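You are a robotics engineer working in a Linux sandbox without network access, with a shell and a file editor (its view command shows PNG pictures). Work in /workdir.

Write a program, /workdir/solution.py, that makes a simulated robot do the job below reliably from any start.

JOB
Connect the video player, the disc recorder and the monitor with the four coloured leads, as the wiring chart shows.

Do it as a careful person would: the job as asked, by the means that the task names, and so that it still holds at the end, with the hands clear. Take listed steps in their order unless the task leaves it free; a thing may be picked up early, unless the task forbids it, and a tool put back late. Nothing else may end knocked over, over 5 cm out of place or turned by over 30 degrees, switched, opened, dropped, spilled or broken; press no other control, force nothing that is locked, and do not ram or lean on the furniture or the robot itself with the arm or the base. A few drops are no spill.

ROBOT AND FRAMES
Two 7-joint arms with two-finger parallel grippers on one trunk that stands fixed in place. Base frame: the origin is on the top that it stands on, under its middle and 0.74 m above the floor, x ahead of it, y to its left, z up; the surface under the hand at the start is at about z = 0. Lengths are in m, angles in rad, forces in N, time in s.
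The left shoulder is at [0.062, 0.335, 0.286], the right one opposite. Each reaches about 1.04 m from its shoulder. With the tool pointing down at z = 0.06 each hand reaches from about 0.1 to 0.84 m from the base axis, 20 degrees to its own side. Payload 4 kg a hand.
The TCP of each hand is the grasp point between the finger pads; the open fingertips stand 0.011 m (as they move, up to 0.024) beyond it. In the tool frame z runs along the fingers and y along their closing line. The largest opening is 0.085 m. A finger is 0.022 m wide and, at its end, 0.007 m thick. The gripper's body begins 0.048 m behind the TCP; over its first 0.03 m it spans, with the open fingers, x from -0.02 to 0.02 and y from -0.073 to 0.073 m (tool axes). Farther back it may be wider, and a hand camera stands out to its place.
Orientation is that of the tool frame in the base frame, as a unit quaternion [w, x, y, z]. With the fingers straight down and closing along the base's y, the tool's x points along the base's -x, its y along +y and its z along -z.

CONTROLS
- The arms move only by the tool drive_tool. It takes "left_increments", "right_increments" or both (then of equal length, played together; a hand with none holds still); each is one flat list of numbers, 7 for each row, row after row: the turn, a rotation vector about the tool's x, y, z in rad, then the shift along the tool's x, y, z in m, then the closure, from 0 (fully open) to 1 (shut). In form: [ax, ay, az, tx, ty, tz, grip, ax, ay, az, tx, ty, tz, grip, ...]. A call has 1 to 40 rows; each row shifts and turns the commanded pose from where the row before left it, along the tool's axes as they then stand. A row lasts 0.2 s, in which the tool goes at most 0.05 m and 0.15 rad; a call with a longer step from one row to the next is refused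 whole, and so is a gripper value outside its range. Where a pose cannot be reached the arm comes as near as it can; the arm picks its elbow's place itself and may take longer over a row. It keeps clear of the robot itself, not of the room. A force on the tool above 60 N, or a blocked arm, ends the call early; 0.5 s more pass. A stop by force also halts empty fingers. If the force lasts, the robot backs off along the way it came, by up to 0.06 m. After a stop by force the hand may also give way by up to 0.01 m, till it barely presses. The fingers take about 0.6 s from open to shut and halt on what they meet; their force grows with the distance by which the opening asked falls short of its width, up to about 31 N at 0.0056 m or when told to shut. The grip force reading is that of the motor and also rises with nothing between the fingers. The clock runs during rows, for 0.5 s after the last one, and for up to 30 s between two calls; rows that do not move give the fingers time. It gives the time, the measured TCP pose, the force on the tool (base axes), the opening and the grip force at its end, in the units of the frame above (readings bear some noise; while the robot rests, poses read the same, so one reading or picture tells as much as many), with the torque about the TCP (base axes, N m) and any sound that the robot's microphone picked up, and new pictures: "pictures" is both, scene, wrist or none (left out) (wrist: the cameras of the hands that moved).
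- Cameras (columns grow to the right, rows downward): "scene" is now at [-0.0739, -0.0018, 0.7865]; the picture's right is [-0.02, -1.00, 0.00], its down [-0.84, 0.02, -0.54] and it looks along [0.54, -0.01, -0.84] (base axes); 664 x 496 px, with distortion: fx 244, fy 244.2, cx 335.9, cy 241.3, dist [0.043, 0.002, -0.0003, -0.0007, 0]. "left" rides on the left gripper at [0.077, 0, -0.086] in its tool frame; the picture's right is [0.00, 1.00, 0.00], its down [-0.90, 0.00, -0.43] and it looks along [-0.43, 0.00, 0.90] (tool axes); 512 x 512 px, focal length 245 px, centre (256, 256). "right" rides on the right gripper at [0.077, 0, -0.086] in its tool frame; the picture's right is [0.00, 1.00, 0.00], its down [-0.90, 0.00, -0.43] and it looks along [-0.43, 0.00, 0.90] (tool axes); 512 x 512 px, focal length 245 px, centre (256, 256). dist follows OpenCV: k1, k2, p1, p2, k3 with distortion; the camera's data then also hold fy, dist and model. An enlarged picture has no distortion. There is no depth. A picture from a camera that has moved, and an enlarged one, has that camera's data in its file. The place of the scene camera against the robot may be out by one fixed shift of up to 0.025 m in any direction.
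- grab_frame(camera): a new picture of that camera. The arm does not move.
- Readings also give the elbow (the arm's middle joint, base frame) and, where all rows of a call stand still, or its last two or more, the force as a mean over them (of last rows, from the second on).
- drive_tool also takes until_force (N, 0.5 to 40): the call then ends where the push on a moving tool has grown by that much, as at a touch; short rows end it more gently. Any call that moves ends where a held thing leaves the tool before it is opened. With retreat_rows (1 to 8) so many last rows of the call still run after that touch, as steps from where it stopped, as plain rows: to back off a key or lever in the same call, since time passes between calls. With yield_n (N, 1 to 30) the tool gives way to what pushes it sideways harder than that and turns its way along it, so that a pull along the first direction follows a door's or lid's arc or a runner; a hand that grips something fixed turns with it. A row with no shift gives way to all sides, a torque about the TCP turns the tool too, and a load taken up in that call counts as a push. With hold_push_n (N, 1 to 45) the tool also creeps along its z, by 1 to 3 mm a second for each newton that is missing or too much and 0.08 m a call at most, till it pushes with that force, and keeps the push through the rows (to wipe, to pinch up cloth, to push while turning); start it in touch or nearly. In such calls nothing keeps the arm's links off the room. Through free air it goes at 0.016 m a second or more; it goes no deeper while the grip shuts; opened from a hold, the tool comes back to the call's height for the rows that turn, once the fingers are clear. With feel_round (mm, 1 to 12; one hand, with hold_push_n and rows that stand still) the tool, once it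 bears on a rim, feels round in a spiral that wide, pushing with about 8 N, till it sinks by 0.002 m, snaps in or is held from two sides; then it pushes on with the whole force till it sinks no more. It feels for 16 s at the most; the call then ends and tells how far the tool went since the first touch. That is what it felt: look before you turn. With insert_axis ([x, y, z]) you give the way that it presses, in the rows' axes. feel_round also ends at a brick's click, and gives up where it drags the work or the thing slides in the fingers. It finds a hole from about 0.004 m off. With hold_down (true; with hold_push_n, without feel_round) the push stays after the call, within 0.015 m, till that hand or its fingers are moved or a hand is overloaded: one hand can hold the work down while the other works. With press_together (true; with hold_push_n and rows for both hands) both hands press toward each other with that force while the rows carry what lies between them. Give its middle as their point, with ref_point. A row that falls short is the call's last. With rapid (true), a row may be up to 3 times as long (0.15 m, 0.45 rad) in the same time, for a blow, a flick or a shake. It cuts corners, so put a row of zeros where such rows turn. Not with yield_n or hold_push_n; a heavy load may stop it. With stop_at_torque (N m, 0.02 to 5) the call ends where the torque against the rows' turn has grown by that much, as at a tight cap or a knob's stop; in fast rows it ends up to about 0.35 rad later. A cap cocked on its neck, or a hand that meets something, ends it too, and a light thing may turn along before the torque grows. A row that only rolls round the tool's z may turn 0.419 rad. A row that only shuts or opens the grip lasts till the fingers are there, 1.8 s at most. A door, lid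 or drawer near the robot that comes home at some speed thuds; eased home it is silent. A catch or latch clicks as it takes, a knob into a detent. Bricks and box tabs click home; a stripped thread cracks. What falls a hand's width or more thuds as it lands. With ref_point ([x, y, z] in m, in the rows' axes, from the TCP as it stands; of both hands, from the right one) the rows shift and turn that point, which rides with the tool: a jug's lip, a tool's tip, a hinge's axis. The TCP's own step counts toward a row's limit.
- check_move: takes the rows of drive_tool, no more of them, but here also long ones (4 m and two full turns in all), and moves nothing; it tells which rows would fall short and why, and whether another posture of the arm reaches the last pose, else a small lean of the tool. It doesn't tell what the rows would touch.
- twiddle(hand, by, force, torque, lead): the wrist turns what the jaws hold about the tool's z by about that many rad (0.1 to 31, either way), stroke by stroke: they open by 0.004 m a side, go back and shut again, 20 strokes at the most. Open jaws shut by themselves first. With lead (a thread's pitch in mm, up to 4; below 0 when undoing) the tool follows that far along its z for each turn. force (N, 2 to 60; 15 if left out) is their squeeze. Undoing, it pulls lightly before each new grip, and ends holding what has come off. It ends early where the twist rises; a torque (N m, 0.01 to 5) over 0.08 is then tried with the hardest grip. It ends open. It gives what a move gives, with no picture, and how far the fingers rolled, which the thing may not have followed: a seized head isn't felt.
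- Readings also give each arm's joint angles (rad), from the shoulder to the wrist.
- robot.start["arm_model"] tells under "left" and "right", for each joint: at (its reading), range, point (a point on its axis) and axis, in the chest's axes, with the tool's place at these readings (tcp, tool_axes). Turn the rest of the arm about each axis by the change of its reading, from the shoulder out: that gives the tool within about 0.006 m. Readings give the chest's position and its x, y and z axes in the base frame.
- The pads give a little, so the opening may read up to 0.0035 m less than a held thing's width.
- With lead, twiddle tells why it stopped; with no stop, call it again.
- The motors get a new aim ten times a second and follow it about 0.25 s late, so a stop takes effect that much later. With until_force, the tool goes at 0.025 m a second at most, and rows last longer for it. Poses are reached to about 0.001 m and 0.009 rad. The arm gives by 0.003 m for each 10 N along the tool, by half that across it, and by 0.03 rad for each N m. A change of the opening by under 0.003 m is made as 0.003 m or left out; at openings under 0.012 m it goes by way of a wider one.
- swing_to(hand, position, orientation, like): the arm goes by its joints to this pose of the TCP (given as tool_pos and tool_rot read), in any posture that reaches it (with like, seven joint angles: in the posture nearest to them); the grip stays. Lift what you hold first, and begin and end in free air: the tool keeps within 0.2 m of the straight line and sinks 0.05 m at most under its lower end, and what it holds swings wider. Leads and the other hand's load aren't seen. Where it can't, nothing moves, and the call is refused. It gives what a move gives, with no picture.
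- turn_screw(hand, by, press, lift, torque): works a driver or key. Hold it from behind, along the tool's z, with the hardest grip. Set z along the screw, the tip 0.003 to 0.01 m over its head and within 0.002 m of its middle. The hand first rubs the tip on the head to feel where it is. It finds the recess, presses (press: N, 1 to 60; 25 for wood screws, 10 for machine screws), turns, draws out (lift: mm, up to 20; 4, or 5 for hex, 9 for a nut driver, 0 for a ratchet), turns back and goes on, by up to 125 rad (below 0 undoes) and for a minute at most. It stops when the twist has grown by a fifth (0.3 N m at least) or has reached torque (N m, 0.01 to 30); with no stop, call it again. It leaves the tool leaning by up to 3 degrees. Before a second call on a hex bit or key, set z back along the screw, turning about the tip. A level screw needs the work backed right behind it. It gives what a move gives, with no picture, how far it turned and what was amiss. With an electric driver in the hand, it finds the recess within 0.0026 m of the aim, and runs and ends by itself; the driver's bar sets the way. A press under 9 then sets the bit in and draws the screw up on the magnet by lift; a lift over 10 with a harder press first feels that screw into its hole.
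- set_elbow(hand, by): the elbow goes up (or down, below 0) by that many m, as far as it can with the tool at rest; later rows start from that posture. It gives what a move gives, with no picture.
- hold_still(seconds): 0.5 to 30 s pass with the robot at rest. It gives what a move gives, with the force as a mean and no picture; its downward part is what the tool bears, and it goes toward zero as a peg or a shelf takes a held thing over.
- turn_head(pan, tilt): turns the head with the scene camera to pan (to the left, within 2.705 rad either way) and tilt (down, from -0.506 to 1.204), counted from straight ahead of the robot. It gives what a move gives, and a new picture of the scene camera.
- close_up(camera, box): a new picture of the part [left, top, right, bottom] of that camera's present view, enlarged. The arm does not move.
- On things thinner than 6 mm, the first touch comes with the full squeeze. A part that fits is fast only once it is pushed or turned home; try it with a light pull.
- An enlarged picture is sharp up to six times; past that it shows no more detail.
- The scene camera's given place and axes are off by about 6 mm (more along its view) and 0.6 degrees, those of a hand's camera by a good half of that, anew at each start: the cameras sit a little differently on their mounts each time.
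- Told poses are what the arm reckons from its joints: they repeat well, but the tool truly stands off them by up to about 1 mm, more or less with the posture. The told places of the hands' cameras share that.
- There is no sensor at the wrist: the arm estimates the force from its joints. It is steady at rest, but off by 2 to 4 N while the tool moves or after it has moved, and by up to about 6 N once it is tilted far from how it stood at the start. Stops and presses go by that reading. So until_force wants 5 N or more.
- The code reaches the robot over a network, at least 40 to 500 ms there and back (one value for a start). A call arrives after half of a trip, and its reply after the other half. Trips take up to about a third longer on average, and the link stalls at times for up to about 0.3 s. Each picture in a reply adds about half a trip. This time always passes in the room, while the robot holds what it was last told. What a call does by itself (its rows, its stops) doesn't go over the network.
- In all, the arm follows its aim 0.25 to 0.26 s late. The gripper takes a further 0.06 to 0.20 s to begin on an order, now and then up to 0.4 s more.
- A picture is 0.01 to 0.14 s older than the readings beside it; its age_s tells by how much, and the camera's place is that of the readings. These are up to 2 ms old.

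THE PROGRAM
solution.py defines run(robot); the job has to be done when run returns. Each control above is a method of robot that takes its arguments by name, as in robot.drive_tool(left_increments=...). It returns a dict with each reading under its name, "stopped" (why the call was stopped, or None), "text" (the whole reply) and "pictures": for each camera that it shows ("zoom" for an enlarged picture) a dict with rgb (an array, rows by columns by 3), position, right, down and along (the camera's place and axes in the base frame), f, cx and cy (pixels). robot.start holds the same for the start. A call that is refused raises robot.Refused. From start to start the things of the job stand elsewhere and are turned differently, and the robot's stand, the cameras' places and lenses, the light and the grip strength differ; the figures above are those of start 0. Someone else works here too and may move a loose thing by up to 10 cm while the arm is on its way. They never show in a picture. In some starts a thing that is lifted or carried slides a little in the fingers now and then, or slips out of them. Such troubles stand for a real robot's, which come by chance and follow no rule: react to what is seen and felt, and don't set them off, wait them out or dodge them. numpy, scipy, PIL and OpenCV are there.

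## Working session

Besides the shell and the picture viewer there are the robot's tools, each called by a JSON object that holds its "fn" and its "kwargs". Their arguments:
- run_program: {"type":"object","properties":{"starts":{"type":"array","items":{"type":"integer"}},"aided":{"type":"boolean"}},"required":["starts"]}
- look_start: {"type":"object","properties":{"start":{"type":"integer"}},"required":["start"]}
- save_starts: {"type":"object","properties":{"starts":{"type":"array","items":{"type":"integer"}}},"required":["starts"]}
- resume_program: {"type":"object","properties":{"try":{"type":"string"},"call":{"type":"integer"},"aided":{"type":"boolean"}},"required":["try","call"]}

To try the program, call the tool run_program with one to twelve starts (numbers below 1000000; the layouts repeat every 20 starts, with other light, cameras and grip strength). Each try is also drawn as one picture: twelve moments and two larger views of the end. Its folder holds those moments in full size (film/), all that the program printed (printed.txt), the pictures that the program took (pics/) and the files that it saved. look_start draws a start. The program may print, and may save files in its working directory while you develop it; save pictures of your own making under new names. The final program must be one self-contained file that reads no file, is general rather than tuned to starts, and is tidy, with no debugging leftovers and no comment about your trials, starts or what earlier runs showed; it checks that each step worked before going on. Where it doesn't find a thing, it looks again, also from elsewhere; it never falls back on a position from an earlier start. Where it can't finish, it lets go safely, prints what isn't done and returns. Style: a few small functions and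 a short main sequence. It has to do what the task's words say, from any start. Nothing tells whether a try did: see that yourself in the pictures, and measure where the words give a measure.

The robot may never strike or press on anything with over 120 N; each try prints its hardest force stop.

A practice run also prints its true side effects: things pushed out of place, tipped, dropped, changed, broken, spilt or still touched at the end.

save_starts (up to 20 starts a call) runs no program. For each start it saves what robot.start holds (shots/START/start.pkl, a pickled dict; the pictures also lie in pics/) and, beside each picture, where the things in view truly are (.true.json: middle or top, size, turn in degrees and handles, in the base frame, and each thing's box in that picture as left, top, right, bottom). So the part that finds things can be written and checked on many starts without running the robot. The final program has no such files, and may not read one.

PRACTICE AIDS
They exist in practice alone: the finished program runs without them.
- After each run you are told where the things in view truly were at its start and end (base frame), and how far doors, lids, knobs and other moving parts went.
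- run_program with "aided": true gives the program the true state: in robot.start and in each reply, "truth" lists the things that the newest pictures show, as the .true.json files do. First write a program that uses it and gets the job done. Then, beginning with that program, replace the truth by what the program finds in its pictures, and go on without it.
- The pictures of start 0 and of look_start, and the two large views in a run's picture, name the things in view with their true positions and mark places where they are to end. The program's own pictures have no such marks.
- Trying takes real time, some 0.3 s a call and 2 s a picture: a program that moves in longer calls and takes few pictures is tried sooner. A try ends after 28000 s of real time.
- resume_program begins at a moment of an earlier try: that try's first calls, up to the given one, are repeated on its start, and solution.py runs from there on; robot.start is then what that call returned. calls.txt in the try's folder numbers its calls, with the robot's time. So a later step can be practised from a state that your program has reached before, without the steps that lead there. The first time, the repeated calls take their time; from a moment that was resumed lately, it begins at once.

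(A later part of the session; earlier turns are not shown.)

View /workdir/tmp/o.png

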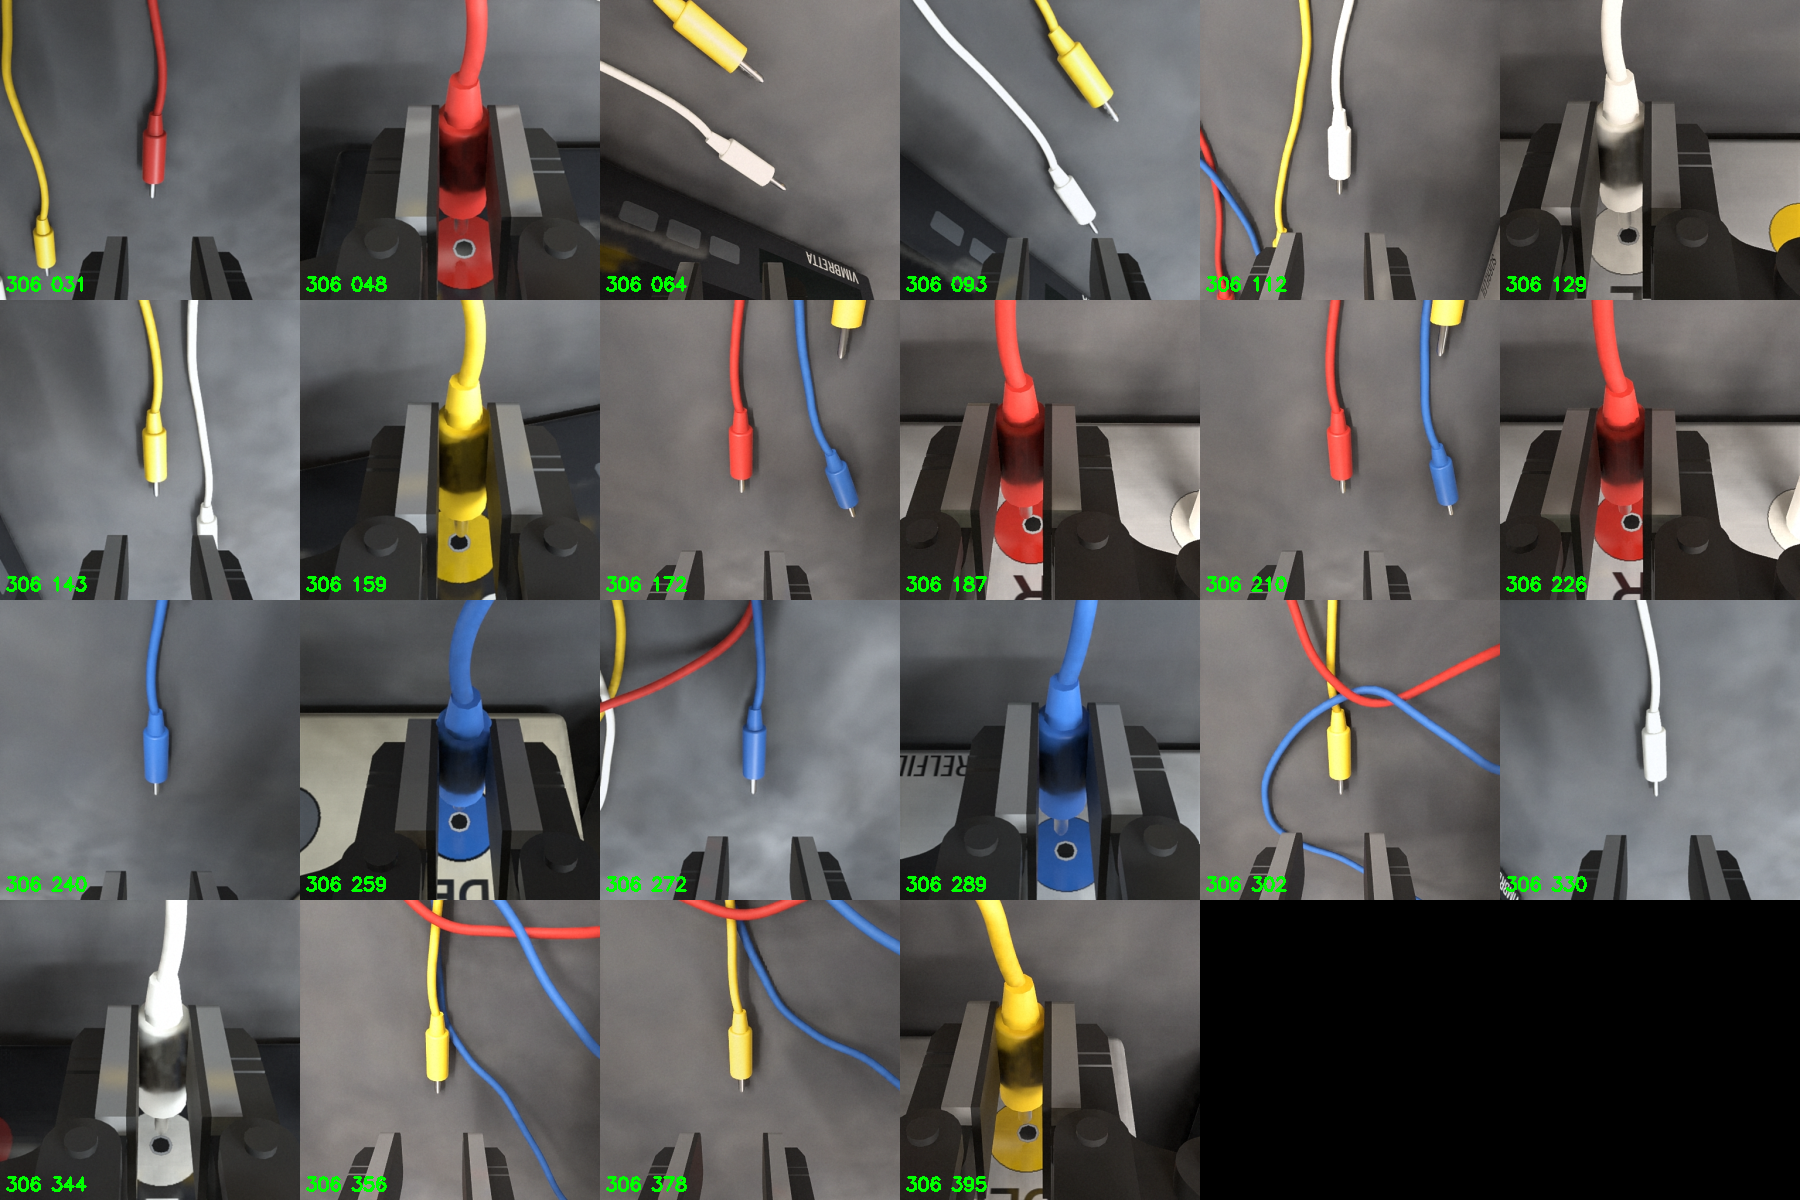

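{"fn": "run_program", "kwargs": {"starts": [311,312,314,315,316,317,318,319,326,327,329,333], "aided": false}}

```text
start 311: the program ran to its end; ended at 622 s after 285 calls; force stops 0; side effects: none; picture: runs/047_start311/film.png
truly, at the start (base frame, m): yellow lead middle [0.406, 0.099, 0.003]; yellow plug middle [0.403, 0.322, 0.006], turned 1.0 degrees; yellow plug middle [0.405, -0.124, 0.006], turned 180.0 degrees; white lead middle [0.33, 0.041, 0.003]; white plug middle [0.359, 0.262, 0.006], turned -7.0 degrees; white plug middle [0.297, -0.179, 0.006], turned 171.0 degrees; red lead middle [0.287, 0.148, 0.003]; red plug middle [0.296, 0.371, 0.006], turned -2.0 degrees; red plug middle [0.273, -0.074, 0.006], turned 173.0 degrees; blue lead middle [0.27, -0.073, 0.003]; blue plug middle [0.254, 0.149, 0.006], turned 4.0 degrees; blue plug middle [0.281, -0.296, 0.006], turned -177.0 degrees; video monitor middle [0.507, -0.375, 0.117], turned -120.0 degrees; video player middle [0.553, 0.272, 0.05], turned -86.0 degrees; disc recorder middle [0.563, -0.073, 0.055], turned -89.0 degrees
truly, at the end (base frame, m): yellow lead middle [0.325, 0.115, 0.025]; yellow plug middle [0.434, 0.224, 0.042], turned -86.0 degrees; yellow plug middle [0.439, 0.03, 0.042], turned -89.0 degrees; white lead middle [0.338, 0.046, 0.027]; white plug middle [0.437, 0.174, 0.042], turned 92.0 degrees; white plug middle [0.44, -0.02, 0.042], turned -91.0 degrees; red lead middle [0.329, 0.024, 0.024]; red plug middle [0.441, 0.124, 0.042], turned 91.0 degrees; red plug middle [0.441, -0.07, 0.042], turned -90.0 degrees; blue lead middle [0.355, -0.131, 0.022]; blue plug middle [0.443, -0.135, 0.042], turned 93.0 degrees; blue plug middle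 [0.436, -0.254, 0.042], turned -129.0 degrees; video monitor middle [0.507, -0.375, 0.117], turned -120.0 degrees; video player middle [0.553, 0.272, 0.05], turned -86.0 degrees
Setback: there is no room for the fingers at the red plug

start 312: the program ran to its end; ended at 524 s after 236 calls; force stops 0; side effects: none; picture: runs/047_start312/film.png
truly, at the start (base frame, m): yellow lead middle [0.38, 0.093, 0.003]; yellow plug middle [0.363, 0.316, 0.006], turned 4.0 degrees; yellow plug middle [0.392, -0.129, 0.006], turned -176.0 degrees; white lead middle [0.31, -0.004, 0.003]; white plug middle [0.341, 0.214, 0.006], turned -1.0 degrees; white plug middle [0.278, -0.223, 0.006], turned 173.0 degrees; red lead middle [0.344, 0.014, 0.003]; red plug middle [0.286, 0.229, 0.006], turned 7.0 degrees; red plug middle [0.402, -0.201, 0.006], turned -164.0 degrees; blue lead middle [0.193, -0.074, 0.003]; blue plug middle [0.221, 0.147, 0.006], turned -7.0 degrees; blue plug middle [0.161, -0.295, 0.006], turned 171.0 degrees; video player middle [0.559, 0.275, 0.05], turned -91.0 degrees; video monitor middle [0.583, -0.354, 0.117], turned -90.0 degrees; disc recorder middle [0.585, -0.075, 0.055], turned -90.0 degrees
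truly, at the end (base frame, m): yellow lead middle [0.341, 0.126, 0.021]; yellow plug middle [0.436, 0.237, 0.042], turned 87.0 degrees; yellow plug middle [0.463, 0.03, 0.042], turned -94.0 degrees; white lead middle [0.341, 0.075, 0.02]; white plug middle [0.435, 0.187, 0.042], turned 83.0 degrees; white plug middle [0.463, -0.02, 0.042], turned -93.0 degrees; red lead middle [0.342, 0.042, 0.021]; red plug middle [0.434, 0.137, 0.042], turned 88.0 degrees; red plug middle [0.463, -0.07, 0.042], turned -107.0 degrees; blue lead middle [0.346, -0.211, 0.021]; blue plug middle [0.463, -0.135, 0.042], turned -74.0 degrees; blue plug middle [0.461, -0.285, 0.042], turned -93.0 degrees; video monitor middle [0.583, -0.354, 0.117], turned -90.0 degrees; video player middle [0.559, 0.275, 0.05], turned -91.0 degrees

start 314: the program ran to its end; ended at 653 s after 263 calls; force stops 0; side effects: none; picture: runs/047_start314/film.png
truly, at the start (base frame, m): yellow lead middle [0.389, -0.024, 0.003]; yellow plug middle [0.398, 0.199, 0.006], turned -2.0 degrees; yellow plug middle [0.375, -0.246, 0.006], turned 177.0 degrees; white lead middle [0.276, -0.118, 0.003]; white plug middle [0.263, 0.105, 0.006], turned 4.0 degrees; white plug middle [0.286, -0.341, 0.006], turned -178.0 degrees; red lead middle [0.22, -0.039, 0.003]; red plug middle [0.263, 0.179, 0.006], turned -11.0 degrees; red plug middle [0.174, -0.258, 0.006], turned 167.0 degrees; blue lead middle [0.176, -0.125, 0.003]; blue plug middle [0.213, 0.095, 0.006], turned -10.0 degrees; blue plug middle [0.134, -0.344, 0.006], turned 169.0 degrees; video player middle [0.584, 0.227, 0.05], turned -91.0 degrees; video monitor middle [0.558, -0.397, 0.117], turned -98.0 degrees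; disc recorder middle [0.584, -0.116, 0.055], turned -91.0 degrees
truly, at the end (base frame, m): yellow lead middle [0.352, 0.091, 0.02]; yellow plug middle [0.461, 0.189, 0.042], turned 87.0 degrees; yellow plug middle [0.464, -0.009, 0.042], turned -93.0 degrees; white lead middle [0.351, 0.041, 0.022]; white plug middle [0.46, 0.139, 0.042], turned -87.0 degrees; white plug middle [0.464, -0.059, 0.042], turned -92.0 degrees; red lead middle [0.357, -0.032, 0.022]; red plug middle [0.46, 0.089, 0.042], turned -80.0 degrees; red plug middle [0.463, -0.109, 0.042], turned -92.0 degrees; blue lead middle [0.353, -0.207, 0.019]; blue plug middle [0.462, -0.174, 0.042], turned 89.0 degrees; blue plug middle [0.448, -0.31, 0.042], turned 82.0 degrees; video monitor middle [0.558, -0.397, 0.117], turned -99.0 degrees; video player middle [0.584, 0.227, 0.05], turned -91.0 degrees

start 315: the program ran to its end; ended at 629 s after 275 calls; force stops 0; side effects: none; picture: runs/047_start315/film.png
truly, at the start (base frame, m): yellow lead middle [0.354, -0.072, 0.003]; yellow plug middle [0.386, 0.149, 0.006], turned -10.0 degrees; yellow plug middle [0.307, -0.29, 0.006], turned 163.0 degrees; white lead middle [0.331, 0.014, 0.003]; white plug middle [0.348, 0.236, 0.006], turned -3.0 degrees; white plug middle [0.294, -0.206, 0.006], turned 167.0 degrees; red lead middle [0.242, -0.096, 0.003]; red plug middle [0.281, 0.123, 0.006], turned -13.0 degrees; red plug middle [0.181, -0.308, 0.006], turned 156.0 degrees; blue lead middle [0.205, -0.173, 0.003]; blue plug middle [0.213, 0.047, 0.006], turned -15.0 degrees; blue plug middle [0.203, -0.392, 0.006], turned 168.0 degrees; video monitor middle [0.585, -0.445, 0.117], turned -90.0 degrees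; disc recorder middle [0.56, -0.18, 0.055], turned -93.0 degrees; video player middle [0.563, 0.172, 0.05], turned -91.0 degrees
truly, at the end (base frame, m): yellow lead middle [0.332, 0.03, 0.026]; yellow plug middle [0.44, 0.135, 0.042], turned -91.0 degrees; yellow plug middle [0.445, -0.068, 0.042], turned -95.0 degrees; white lead middle [0.33, -0.015, 0.022]; white plug middle [0.439, 0.085, 0.042], turned -88.0 degrees; white plug middle [0.442, -0.118, 0.042], turned -95.0 degrees; red lead middle [0.327, -0.064, 0.024]; red plug middle [0.438, 0.035, 0.042], turned -87.0 degrees; red plug middle [0.439, -0.168, 0.042], turned -96.0 degrees; blue lead middle [0.403, -0.252, 0.023]; blue plug middle [0.435, -0.233, 0.042], turned -94.0 degrees; blue plug middle [0.463, -0.375, 0.042], turned -88.0 degrees; disc recorder middle [0.561, -0.18, 0.055], turned -93.0 degrees; video player middle [0.563, 0.172, 0.05], turned -91.0 degrees; video monitor middle [0.585, -0.445, 0.117], turned -90.0 degrees

start 316: the program ran to its end; ended at 595 s after 251 calls; force stops 0; side effects: none; picture: runs/047_start316/film.png
truly, at the start (base frame, m): yellow lead middle [0.415, 0.016, 0.003]; yellow plug middle [0.412, 0.239, 0.006], turned 1.0 degrees; yellow plug middle [0.413, -0.207, 0.006], turned 180.0 degrees; white lead middle [0.326, -0.013, 0.003]; white plug middle [0.338, 0.21, 0.006], turned -3.0 degrees; white plug middle [0.309, -0.235, 0.006], turned 176.0 degrees; red lead middle [0.285, 0.027, 0.003]; red plug middle [0.29, 0.25, 0.006], turned -1.0 degrees; red plug middle [0.276, -0.196, 0.006], turned 177.0 degrees; blue lead middle [0.221, -0.101, 0.003]; blue plug middle [0.235, 0.121, 0.006], turned -4.0 degrees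; blue plug middle [0.203, -0.324, 0.006], turned 175.0 degrees; video monitor middle [0.547, -0.388, 0.117], turned -90.0 degrees; disc recorder middle [0.579, -0.128, 0.055], turned -92.0 degrees; video player middle [0.552, 0.214, 0.05], turned -91.0 degrees
truly, at the end (base frame, m): yellow lead middle [0.334, 0.065, 0.024]; yellow plug middle [0.429, 0.175, 0.042], turned -93.0 degrees; yellow plug middle [0.461, -0.02, 0.042], turned -92.0 degrees; white lead middle [0.333, 0.033, 0.022]; white plug middle [0.428, 0.126, 0.042], turned -91.0 degrees; white plug middle [0.459, -0.069, 0.042], turned -97.0 degrees; red lead middle [0.331, -0.025, 0.022]; red plug middle [0.428, 0.076, 0.042], turned -87.0 degrees; red plug middle [0.457, -0.119, 0.042], turned -94.0 degrees; blue lead middle [0.324, -0.245, 0.021]; blue plug middle [0.455, -0.184, 0.042], turned -96.0 degrees; blue plug middle [0.426, -0.318, 0.042], turned 91.0 degrees; video monitor middle [0.548, -0.388, 0.117], turned -90.0 degrees; video player middle [0.552, 0.214, 0.05], turned -91.0 degrees

start 317: the program ran to its end; ended at 549 s after 251 calls; force stops 0; side effects: none; picture: runs/047_start317/film.png
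truly, at the start (base frame, m): yellow lead middle [0.366, 0.158, 0.004]; yellow plug middle [0.351, 0.381, 0.006], turned 180.0 degrees; yellow plug middle [0.385, -0.064, 0.006], turned 3.0 degrees; white lead middle [0.357, 0.069, 0.003]; white plug middle [0.37, 0.291, 0.006], turned 0.0 degrees; white plug middle [0.339, -0.153, 0.006], turned 176.0 degrees; red lead middle [0.269, 0.025, 0.008]; red plug middle [0.262, 0.248, 0.006], turned 2.0 degrees; red plug middle [0.258, -0.199, 0.006], turned 179.0 degrees; blue lead middle [0.264, -0.086, 0.003]; blue plug middle [0.229, 0.131, 0.006], turned 0.0 degrees; blue plug middle [0.325, -0.298, 0.006], turned -169.0 degrees; video player middle [0.552, 0.315, 0.05], turned -94.0 degrees; disc recorder middle [0.585, -0.025, 0.055], turned -90.0 degrees; video monitor middle [0.568, -0.302, 0.117], turned -101.0 degrees
truly, at the end (base frame, m): yellow lead middle [0.337, 0.171, 0.019]; yellow plug middle [0.427, 0.283, 0.042], turned 84.0 degrees; yellow plug middle [0.463, 0.08, 0.042], turned 100.0 degrees; white lead middle [0.335, 0.13, 0.023]; white plug middle [0.424, 0.234, 0.042], turned -94.0 degrees; white plug middle [0.463, 0.03, 0.042], turned -92.0 degrees; red lead middle [0.332, 0.077, 0.027]; red plug middle [0.42, 0.184, 0.042], turned -94.0 degrees; red plug middle [0.463, -0.02, 0.042], turned -90.0 degrees; blue lead middle [0.344, -0.142, 0.021]; blue plug middle [0.463, -0.085, 0.042], turned -90.0 degrees; blue plug middle [0.461, -0.21, 0.042], turned -105.0 degrees; video monitor middle [0.568, -0.302, 0.117], turned -101.0 degrees; video player middle [0.552, 0.315, 0.05], turned -94.0 degrees

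start 318: the program ran to its end; ended at 668 s after 275 calls; force stops 0; side effects: none; picture: runs/047_start318/film.png
truly, at the start (base frame, m): yellow lead middle [0.404, 0.099, 0.003]; yellow plug middle [0.419, 0.321, 0.006], turned -5.0 degrees; yellow plug middle [0.414, -0.123, 0.006], turned -169.0 degrees; white lead middle [0.368, -0.056, 0.003]; white plug middle [0.367, 0.167, 0.006], turned 1.0 degrees; white plug middle [0.365, -0.278, 0.006], turned 179.0 degrees; red lead middle [0.255, -0.051, 0.004]; red plug middle [0.216, 0.161, 0.006], turned 27.0 degrees; red plug middle [0.244, -0.272, 0.006], turned -167.0 degrees; blue lead middle [0.25, -0.161, 0.003]; blue plug middle [0.191, 0.053, 0.006], turned 16.0 degrees; blue plug middle [0.351, -0.356, 0.006], turned -143.0 degrees; video player middle [0.578, 0.225, 0.05], turned -88.0 degrees; video monitor middle [0.549, -0.402, 0.117], turned -93.0 degrees; disc recorder middle [0.569, -0.116, 0.055], turned -87.0 degrees
truly, at the end (base frame, m): yellow lead middle [0.339, 0.083, 0.02]; yellow plug middle [0.457, 0.181, 0.042], turned -87.0 degrees; yellow plug middle [0.441, -0.018, 0.042], turned -88.0 degrees; white lead middle [0.34, 0.032, 0.023]; white plug middle [0.459, 0.131, 0.042], turned -82.0 degrees; white plug middle [0.444, -0.068, 0.042], turned -88.0 degrees; red lead middle [0.343, -0.018, 0.021]; red plug middle [0.461, 0.081, 0.042], turned -84.0 degrees; red plug middle [0.447, -0.118, 0.042], turned 95.0 degrees; blue lead middle [0.325, -0.252, 0.02]; blue plug middle [0.45, -0.182, 0.042], turned -4.0 degrees; blue plug middle [0.432, -0.326, 0.042], turned 88.0 degrees; video monitor middle [0.55, -0.402, 0.117], turned -93.0 degrees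; video player middle [0.578, 0.225, 0.05], turned -88.0 degrees

start 319: the program ran to its end; ended at 608 s after 279 calls; force stops 0; side effects: none; picture: runs/047_start319/film.png
truly, at the start (base frame, m): yellow lead middle [0.403, 0.127, 0.003]; yellow plug middle [0.412, 0.35, 0.006], turned -2.0 degrees; yellow plug middle [0.39, -0.095, 0.006], turned 177.0 degrees; white lead middle [0.357, 0.215, 0.003]; white plug middle [0.364, 0.437, 0.006], turned -2.0 degrees; white plug middle [0.345, -0.008, 0.006], turned 177.0 degrees; red lead middle [0.247, -0.005, 0.003]; red plug middle [0.233, 0.217, 0.006], turned 4.0 degrees; red plug middle [0.257, -0.228, 0.006], turned -178.0 degrees; blue lead middle [0.325, -0.029, 0.003]; blue plug middle [0.308, 0.193, 0.006], turned 5.0 degrees; blue plug middle [0.339, -0.252, 0.006], turned -177.0 degrees; video monitor middle [0.539, -0.305, 0.117], turned -101.0 degrees; disc recorder middle [0.585, -0.025, 0.055], turned -90.0 degrees; video player middle [0.582, 0.322, 0.05], turned -88.0 degrees
truly, at the end (base frame, m): yellow lead middle [0.356, 0.165, 0.022]; yellow plug middle [0.461, 0.278, 0.042], turned -89.0 degrees; yellow plug middle [0.463, 0.08, 0.042], turned 89.0 degrees; white lead middle [0.353, 0.138, 0.021]; white plug middle [0.463, 0.229, 0.042], turned -85.0 degrees; white plug middle [0.463, 0.03, 0.042], turned -94.0 degrees; red lead middle [0.359, 0.1, 0.022]; red plug middle [0.464, 0.179, 0.042], turned 88.0 degrees; red plug middle [0.463, -0.02, 0.042], turned -92.0 degrees; blue lead middle [0.331, -0.136, 0.021]; blue plug middle [0.463, -0.085, 0.042], turned -89.0 degrees; blue plug middle [0.434, -0.212, 0.042], turned 81.0 degrees; video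 monitor middle [0.54, -0.305, 0.117], turned -101.0 degrees; video player middle [0.582, 0.322, 0.05], turned -88.0 degrees
Setback: there is no room for the fingers at the blue plug

start 326: the program ran to its end; ended at 656 s after 265 calls; force stops 0; side effects: none; picture: runs/047_start326/film.png
truly, at the start (base frame, m): yellow lead middle [0.355, 0.061, 0.003]; yellow plug middle [0.391, 0.281, 0.006], turned -9.0 degrees; yellow plug middle [0.32, -0.16, 0.006], turned 174.0 degrees; white lead middle [0.4, 0.104, 0.003]; white plug middle [0.437, 0.323, 0.006], turned -10.0 degrees; white plug middle [0.358, -0.116, 0.006], turned 169.0 degrees; red lead middle [0.299, -0.003, 0.003]; red plug middle [0.317, 0.219, 0.006], turned -2.0 degrees; red plug middle [0.272, -0.225, 0.006], turned 173.0 degrees; blue lead middle [0.268, -0.026, 0.003]; blue plug middle [0.207, 0.188, 0.006], turned 16.0 degrees; blue plug middle [0.327, -0.24, 0.006], turned -162.0 degrees; disc recorder middle [0.569, -0.078, 0.055], turned -90.0 degrees; video monitor middle [0.578, -0.338, 0.117], turned -91.0 degrees; video player middle [0.582, 0.263, 0.05], turned -92.0 degrees
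truly, at the end (base frame, m): yellow lead middle [0.343, 0.129, 0.02]; yellow plug middle [0.459, 0.228, 0.042], turned 86.0 degrees; yellow plug middle [0.447, 0.027, 0.042], turned -94.0 degrees; white lead middle [0.342, 0.08, 0.021]; white plug middle [0.457, 0.178, 0.042], turned 9.0 degrees; white plug middle [0.447, -0.023, 0.042], turned -99.0 degrees; red lead middle [0.358, -0.004, 0.022]; red plug middle [0.455, 0.128, 0.042], turned 75.0 degrees; red plug middle [0.447, -0.073, 0.042], turned -90.0 degrees; blue lead middle [0.345, -0.181, 0.016]; blue plug middle [0.447, -0.138, 0.042], turned -92.0 degrees; blue plug middle [0.457, -0.266, 0.042], turned -93.0 degrees; video monitor middle [0.578, -0.338, 0.117], turned -91.0 degrees; video player middle [0.582, 0.263, 0.05], turned -92.0 degrees
Setback: the right hand does not hold what it should

start 327: the program ran to its end; ended at 840 s after 372 calls; force stops 0; side effects: none; picture: runs/047_start327/film.png
truly, at the start (base frame, m): yellow lead middle [0.369, 0.057, 0.003]; yellow plug middle [0.356, 0.28, 0.006], turned 3.0 degrees; yellow plug middle [0.377, -0.165, 0.006], turned -178.0 degrees; white lead middle [0.416, 0.173, 0.003]; white plug middle [0.404, 0.396, 0.006], turned 3.0 degrees; white plug middle [0.424, -0.05, 0.006], turned -178.0 degrees; red lead middle [0.319, -0.055, 0.003]; red plug middle [0.296, 0.166, 0.006], turned 7.0 degrees; red plug middle [0.339, -0.278, 0.006], turned -175.0 degrees; blue lead middle [0.174, -0.041, 0.003]; blue plug middle [0.221, 0.177, 0.006], turned -12.0 degrees; blue plug middle [0.124, -0.258, 0.006], turned 167.0 degrees; disc recorder middle [0.577, -0.075, 0.055], turned -87.0 degrees; video monitor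 middle [0.578, -0.35, 0.117], turned -92.0 degrees; video player middle [0.557, 0.264, 0.05], turned -88.0 degrees
truly, at the end (base frame, m): yellow lead middle [0.333, 0.115, 0.02]; yellow plug middle [0.437, 0.22, 0.042], turned 90.0 degrees; yellow plug middle [0.45, 0.024, 0.042], turned -90.0 degrees; white lead middle [0.335, 0.069, 0.02]; white plug middle [0.438, 0.17, 0.042], turned 90.0 degrees; white plug middle [0.453, -0.025, 0.042], turned -89.0 degrees; red lead middle [0.341, 0.0, 0.021]; red plug middle [0.44, 0.12, 0.042], turned -53.0 degrees; red plug middle [0.455, -0.075, 0.042], turned -88.0 degrees; blue lead middle [0.357, -0.167, 0.025]; blue plug middle [0.458, -0.14, 0.042], turned -86.0 degrees; blue plug middle [0.458, -0.275, 0.042], turned 86.0 degrees; video monitor middle [0.578, -0.35, 0.117], turned -92.0 degrees; video player middle [0.557, 0.264, 0.05], turned -88.0 degrees
Setback: the white lead cannot be carried that way
Setback: the left hand does not hold what it should
Setback: the right hand does not hold what it should

start 329: the program ran to its end; ended at 830 s after 336 calls; force stops 0; side effects: none; picture: runs/047_start329/film.png
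truly, at the start (base frame, m): yellow lead middle [0.365, 0.193, 0.003]; yellow plug middle [0.386, 0.415, 0.006], turned -5.0 degrees; yellow plug middle [0.341, -0.028, 0.006], turned 174.0 degrees; white lead middle [0.289, 0.211, 0.003]; white plug middle [0.288, 0.434, 0.006], turned 0.0 degrees; white plug middle [0.286, -0.012, 0.006], turned 179.0 degrees; red lead middle [0.168, 0.047, 0.003]; red plug middle [0.208, 0.265, 0.006], turned -6.0 degrees; red plug middle [0.121, -0.171, 0.006], turned 168.0 degrees; blue lead middle [0.165, 0.174, 0.003]; blue plug middle [0.184, -0.048, 0.006], turned -172.0 degrees; disc recorder middle [0.525, 0.017, 0.055], turned -92.0 degrees; video monitor middle [0.509, -0.257, 0.117], turned -98.0 degrees; video player middle [0.535, 0.37, 0.05], turned -90.0 degrees
truly, at the end (base frame, m): yellow lead middle [0.299, 0.228, 0.021]; yellow plug middle [0.413, 0.33, 0.042], turned -89.0 degrees; yellow plug middle [0.407, 0.125, 0.042], turned 98.0 degrees; white lead middle [0.299, 0.179, 0.02]; white plug middle [0.413, 0.28, 0.042], turned 86.0 degrees; white plug middle [0.405, 0.075, 0.042], turned -100.0 degrees; red lead middle [0.308, 0.1, 0.026]; red plug middle [0.413, 0.23, 0.042], turned -89.0 degrees; red plug middle [0.404, 0.025, 0.042], turned -92.0 degrees; blue lead middle [0.295, -0.075, 0.022]; blue plug middle [0.402, -0.04, 0.042], turned 89.0 degrees; blue plug middle [0.4, -0.169, 0.042], turned 81.0 degrees; video monitor middle [0.51, -0.257, 0.117], turned -99.0 degrees; video player middle [0.535, 0.37, 0.05], turned -90.0 degrees
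Setback: the player's yellow socket is not before the plug
Setback: there is no room for the fingers at the blue plug

start 333: the program ran to its end; ended at 1062 s after 462 calls; force stops 0; side effects: none; picture: runs/047_start333/film.png
truly, at the start (base frame, m): yellow lead middle [0.302, 0.054, 0.003]; yellow plug middle [0.292, 0.276, 0.006], turned 2.0 degrees; yellow plug middle [0.307, -0.169, 0.006], turned -179.0 degrees; white lead middle [0.253, 0.059, 0.003]; white plug middle [0.237, 0.281, 0.006], turned 4.0 degrees; white plug middle [0.266, -0.164, 0.006], turned -177.0 degrees; red lead middle [0.155, -0.004, 0.003]; red plug middle [0.118, 0.216, 0.006], turned 11.0 degrees; red plug middle [0.189, -0.224, 0.006], turned -172.0 degrees; blue lead middle [0.14, -0.211, 0.003]; blue plug middle [0.159, 0.011, 0.006], turned -174.0 degrees; video monitor middle [0.426, -0.453, 0.117], turned -96.0 degrees; disc recorder middle [0.468, -0.18, 0.055], turned -90.0 degrees; video player middle [0.459, 0.177, 0.05], turned -82.0 degrees; leaflet middle [0.734, -0.1, 0.133], turned 90.0 degrees
truly, at the end (base frame, m): yellow lead middle [0.237, 0.021, 0.02]; yellow plug middle [0.344, 0.12, 0.042], turned 99.0 degrees; yellow plug middle [0.346, -0.076, 0.042], turned 88.0 degrees; white lead middle [0.237, -0.032, 0.021]; white plug middle [0.351, 0.07, 0.042], turned -79.0 degrees; white plug middle [0.346, -0.126, 0.042], turned -111.0 degrees; red lead middle [0.244, -0.082, 0.021]; red plug middle [0.359, 0.021, 0.042], turned 98.0 degrees; red plug middle [0.346, -0.176, 0.042], turned 95.0 degrees; blue lead middle [0.214, -0.291, 0.023]; blue plug middle [0.346, -0.241, 0.042], turned -91.0 degrees; blue plug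 middle [0.312, -0.37, 0.042], turned 86.0 degrees; video monitor middle [0.426, -0.453, 0.117], turned -96.0 degrees; video player middle [0.459, 0.177, 0.05], turned -82.0 degrees; disc recorder middle [0.468, -0.18, 0.055], turned -90.0 degrees
Setback: the yellow lead cannot be carried that way
Setback: the fingers did not get down to the table
Setback: the left arm was stopped on its way
Setback: there is no room for the fingers at the blue plug
Setback: the blue plug did not click into the recorder
```

```bash
cd /workdir; python - <<'E'
s=open('tmp/seat046.py').read()
a=s.index('D={'); b=s.index('S=[')
D='''D={311:([(.553,.272,-86),(.563,-.073,-89),(.507,-.375,-120)],[(.434,.224),(.439,.03),(.437,.174),(.44,-.02),(.441,.124),(.441,-.07),(.443,-.135),(.436,-.254)]),
312:([(.559,.275,-91),(.585,-.075,-90),(.583,-.354,-90)],[(.436,.237),(.463,.03),(.435,.187),(.463,-.02),(.434,.137),(.463,-.07),(.463,-.135),(.461,-.285)]),
314:([(.584,.227,-91),(.584,-.116,-91),(.558,-.397,-99)],[(.461,.189),(.464,-.009),(.46,.139),(.464,-.059),(.46,.089),(.463,-.109),(.462,-.174),(.448,-.31)]),
315:([(.563,.172,-91),(.561,-.18,-93),(.585,-.445,-90)],[(.44,.135),(.445,-.068),(.439,.085),(.442,-.118),(.438,.035),(.439,-.168),(.435,-.233),(.463,-.375)]),
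316:([(.552,.214,-91),(.579,-.128,-92),(.548,-.388,-90)],[(.429,.175),(.461,-.02),(.428,.126),(.459,-.069),(.428,.076),(.457,-.119),(.455,-.184),(.426,-.318)]),
317:([(.552,.315,-94),(.585,-.025,-90),(.568,-.302,-101)],[(.427,.283),(.463,.08),(.424,.234),(.463,.03),(.42,.184),(.463,-.02),(.463,-.085),(.461,-.21)]),
318:([(.578,.225,-88),(.569,-.116,-87),(.55,-.402,-93)],[(.457,.181),(.441,-.018),(.459,.131),(.444,-.068),(.461,.081),(.447,-.118),(.45,-.182),(.432,-.326)]),
319:([(.582,.322,-88),(.585,-.025,-90),(.54,-.305,-101)],[(.461,.278),(.463,.08),(.463,.229),(.463,.03),(.464,.179),(.463,-.02),(.463,-.085),(.434,-.212)]),
326:([(.582,.263,-92),(.569,-.078,-90),(.578,-.338,-91)],[(.459,.228),(.447,.027),(.457,.178),(.447,-.023),(.455,.128),(.447,-.073),(.447,-.138),(.457,-.266)]),
327:([(.557,.264,-88),(.577,-.075,-87),(.578,-.35,-92)],[(.437,.22),(.45,.024),(.438,.17),(.453,-.025),(.44,.12),(.455,-.075),(.458,-.14),(.458,-.275)]),
329:([(.535,.37,-90),(.525,.017,-92),(.51,-.257,-99)],[(.413,.33),(.407,.125),(.413,.28),(.405,.075),(.413,.23),(.404,.025),(.402,-.04),(.4,-.169)]),
333:([(.459,.177,-82),(.468,-.18,-90),(.426,-.453,-96)],[(.344,.12),(.346,-.076),(.351,.07),(.346,-.126),(.359,.021),(.346,-.176),(.346,-.241),(.312,-.37)])}
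'''
exec(s[:a]+D+s[b:])
E
cmp solution.py runs/047_start333/solution.py && echo "solution.py is the tried file"; grep -c -E "note\(|pickle|open\(" solution.py; grep -h Setback runs/04[67]_*/printed.txt | sed -E 's/(yellow|white|red|blue|left|right) /X /' | sort | uniq -c; grep -l Setback runs/04[67]_*/printed.txt | wc -l
```

```text
311 depth off (mm) [-0.1 -0.2 -0.6 -0.1 -0.1  0.1  0.9  0. ] worst sideways 0.7
312 depth off (mm) [-0.3  0.  -0.4  0.  -0.6  0.   0.   0. ] worst sideways 1.0
314 depth off (mm) [-0.3  0.2 -0.4  1.   0.4  0.9  1.  -0.3] worst sideways 1.3
315 depth off (mm) [-0.3  0.3 -0.5 -0.1 -0.6 -0.5 -1.1  0. ] worst sideways 0.9
316 depth off (mm) [-0.3  0.3 -0.4  0.   0.4 -0.2  0.  -0. ] worst sideways 1.2
317 depth off (mm) [-0.5  0.  -0.   0.  -0.5  0.   0.  -0.6] worst sideways 0.6
318 depth off (mm) [-0.5 -0.7 -0.2 -0.3  0.   0.1 -0.3  0.2] worst sideways 0.6
319 depth off (mm) [-0.5  0.  -0.2  0.  -0.9  0.   0.   0.2] worst sideways 1.2
326 depth off (mm) [ 0.3  0.   0.   0.  -0.2  0.   0.  -0.2] worst sideways 0.7
327 depth off (mm) [ 0.5  0.4 -0.2  0.8  0.   0.2 -0.2 -0.5] worst sideways 1.4
329 depth off (mm) [-0.   0.3 -0.   0.  -0.   0.8  1.1 -0.4] worst sideways 1.3
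333 depth off (mm) [ 0.2 -0.   0.2 -0.   1.3 -0.  -0.  -0.1] worst sideways 1.0
solution.py is the tried file
0
      1 Setback: the X arm was stopped on its way
      4 Setback: the X hand does not hold what it should
      2 Setback: the X lead cannot be carried that way
      1 Setback: the X plug did not click into the recorder
      1 Setback: the fingers did not get down to the table
      1 Setback: the lead in the X hand is caught on something
      1 Setback: the player's X socket is not before the plug
      1 Setback: the recorder's X socket is not before the plug
      9 Setback: there is no room for the fingers at the X plug
11
```

View /workdir/runs/047_start333/film.png

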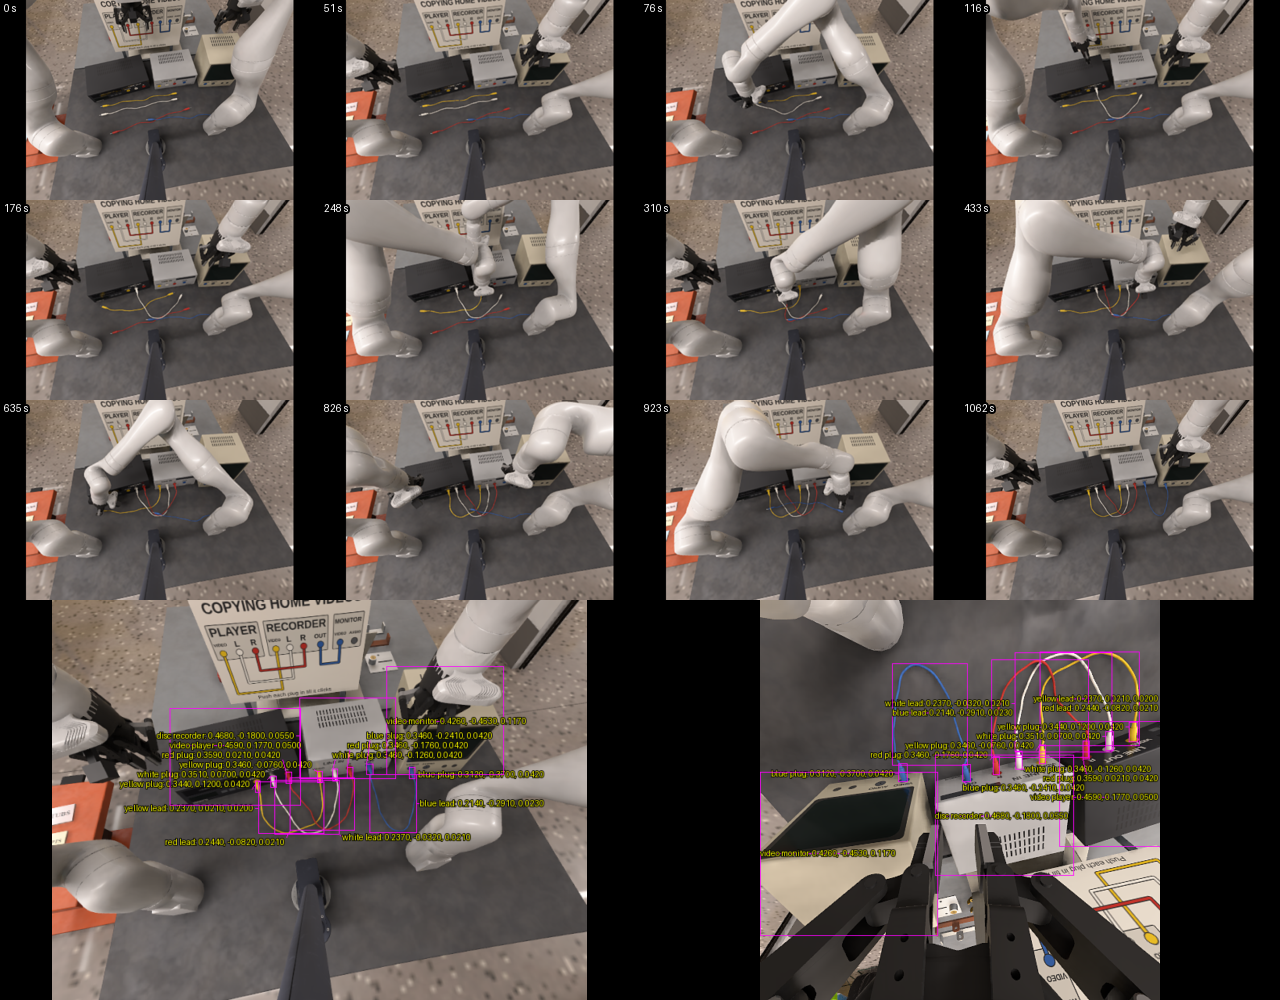

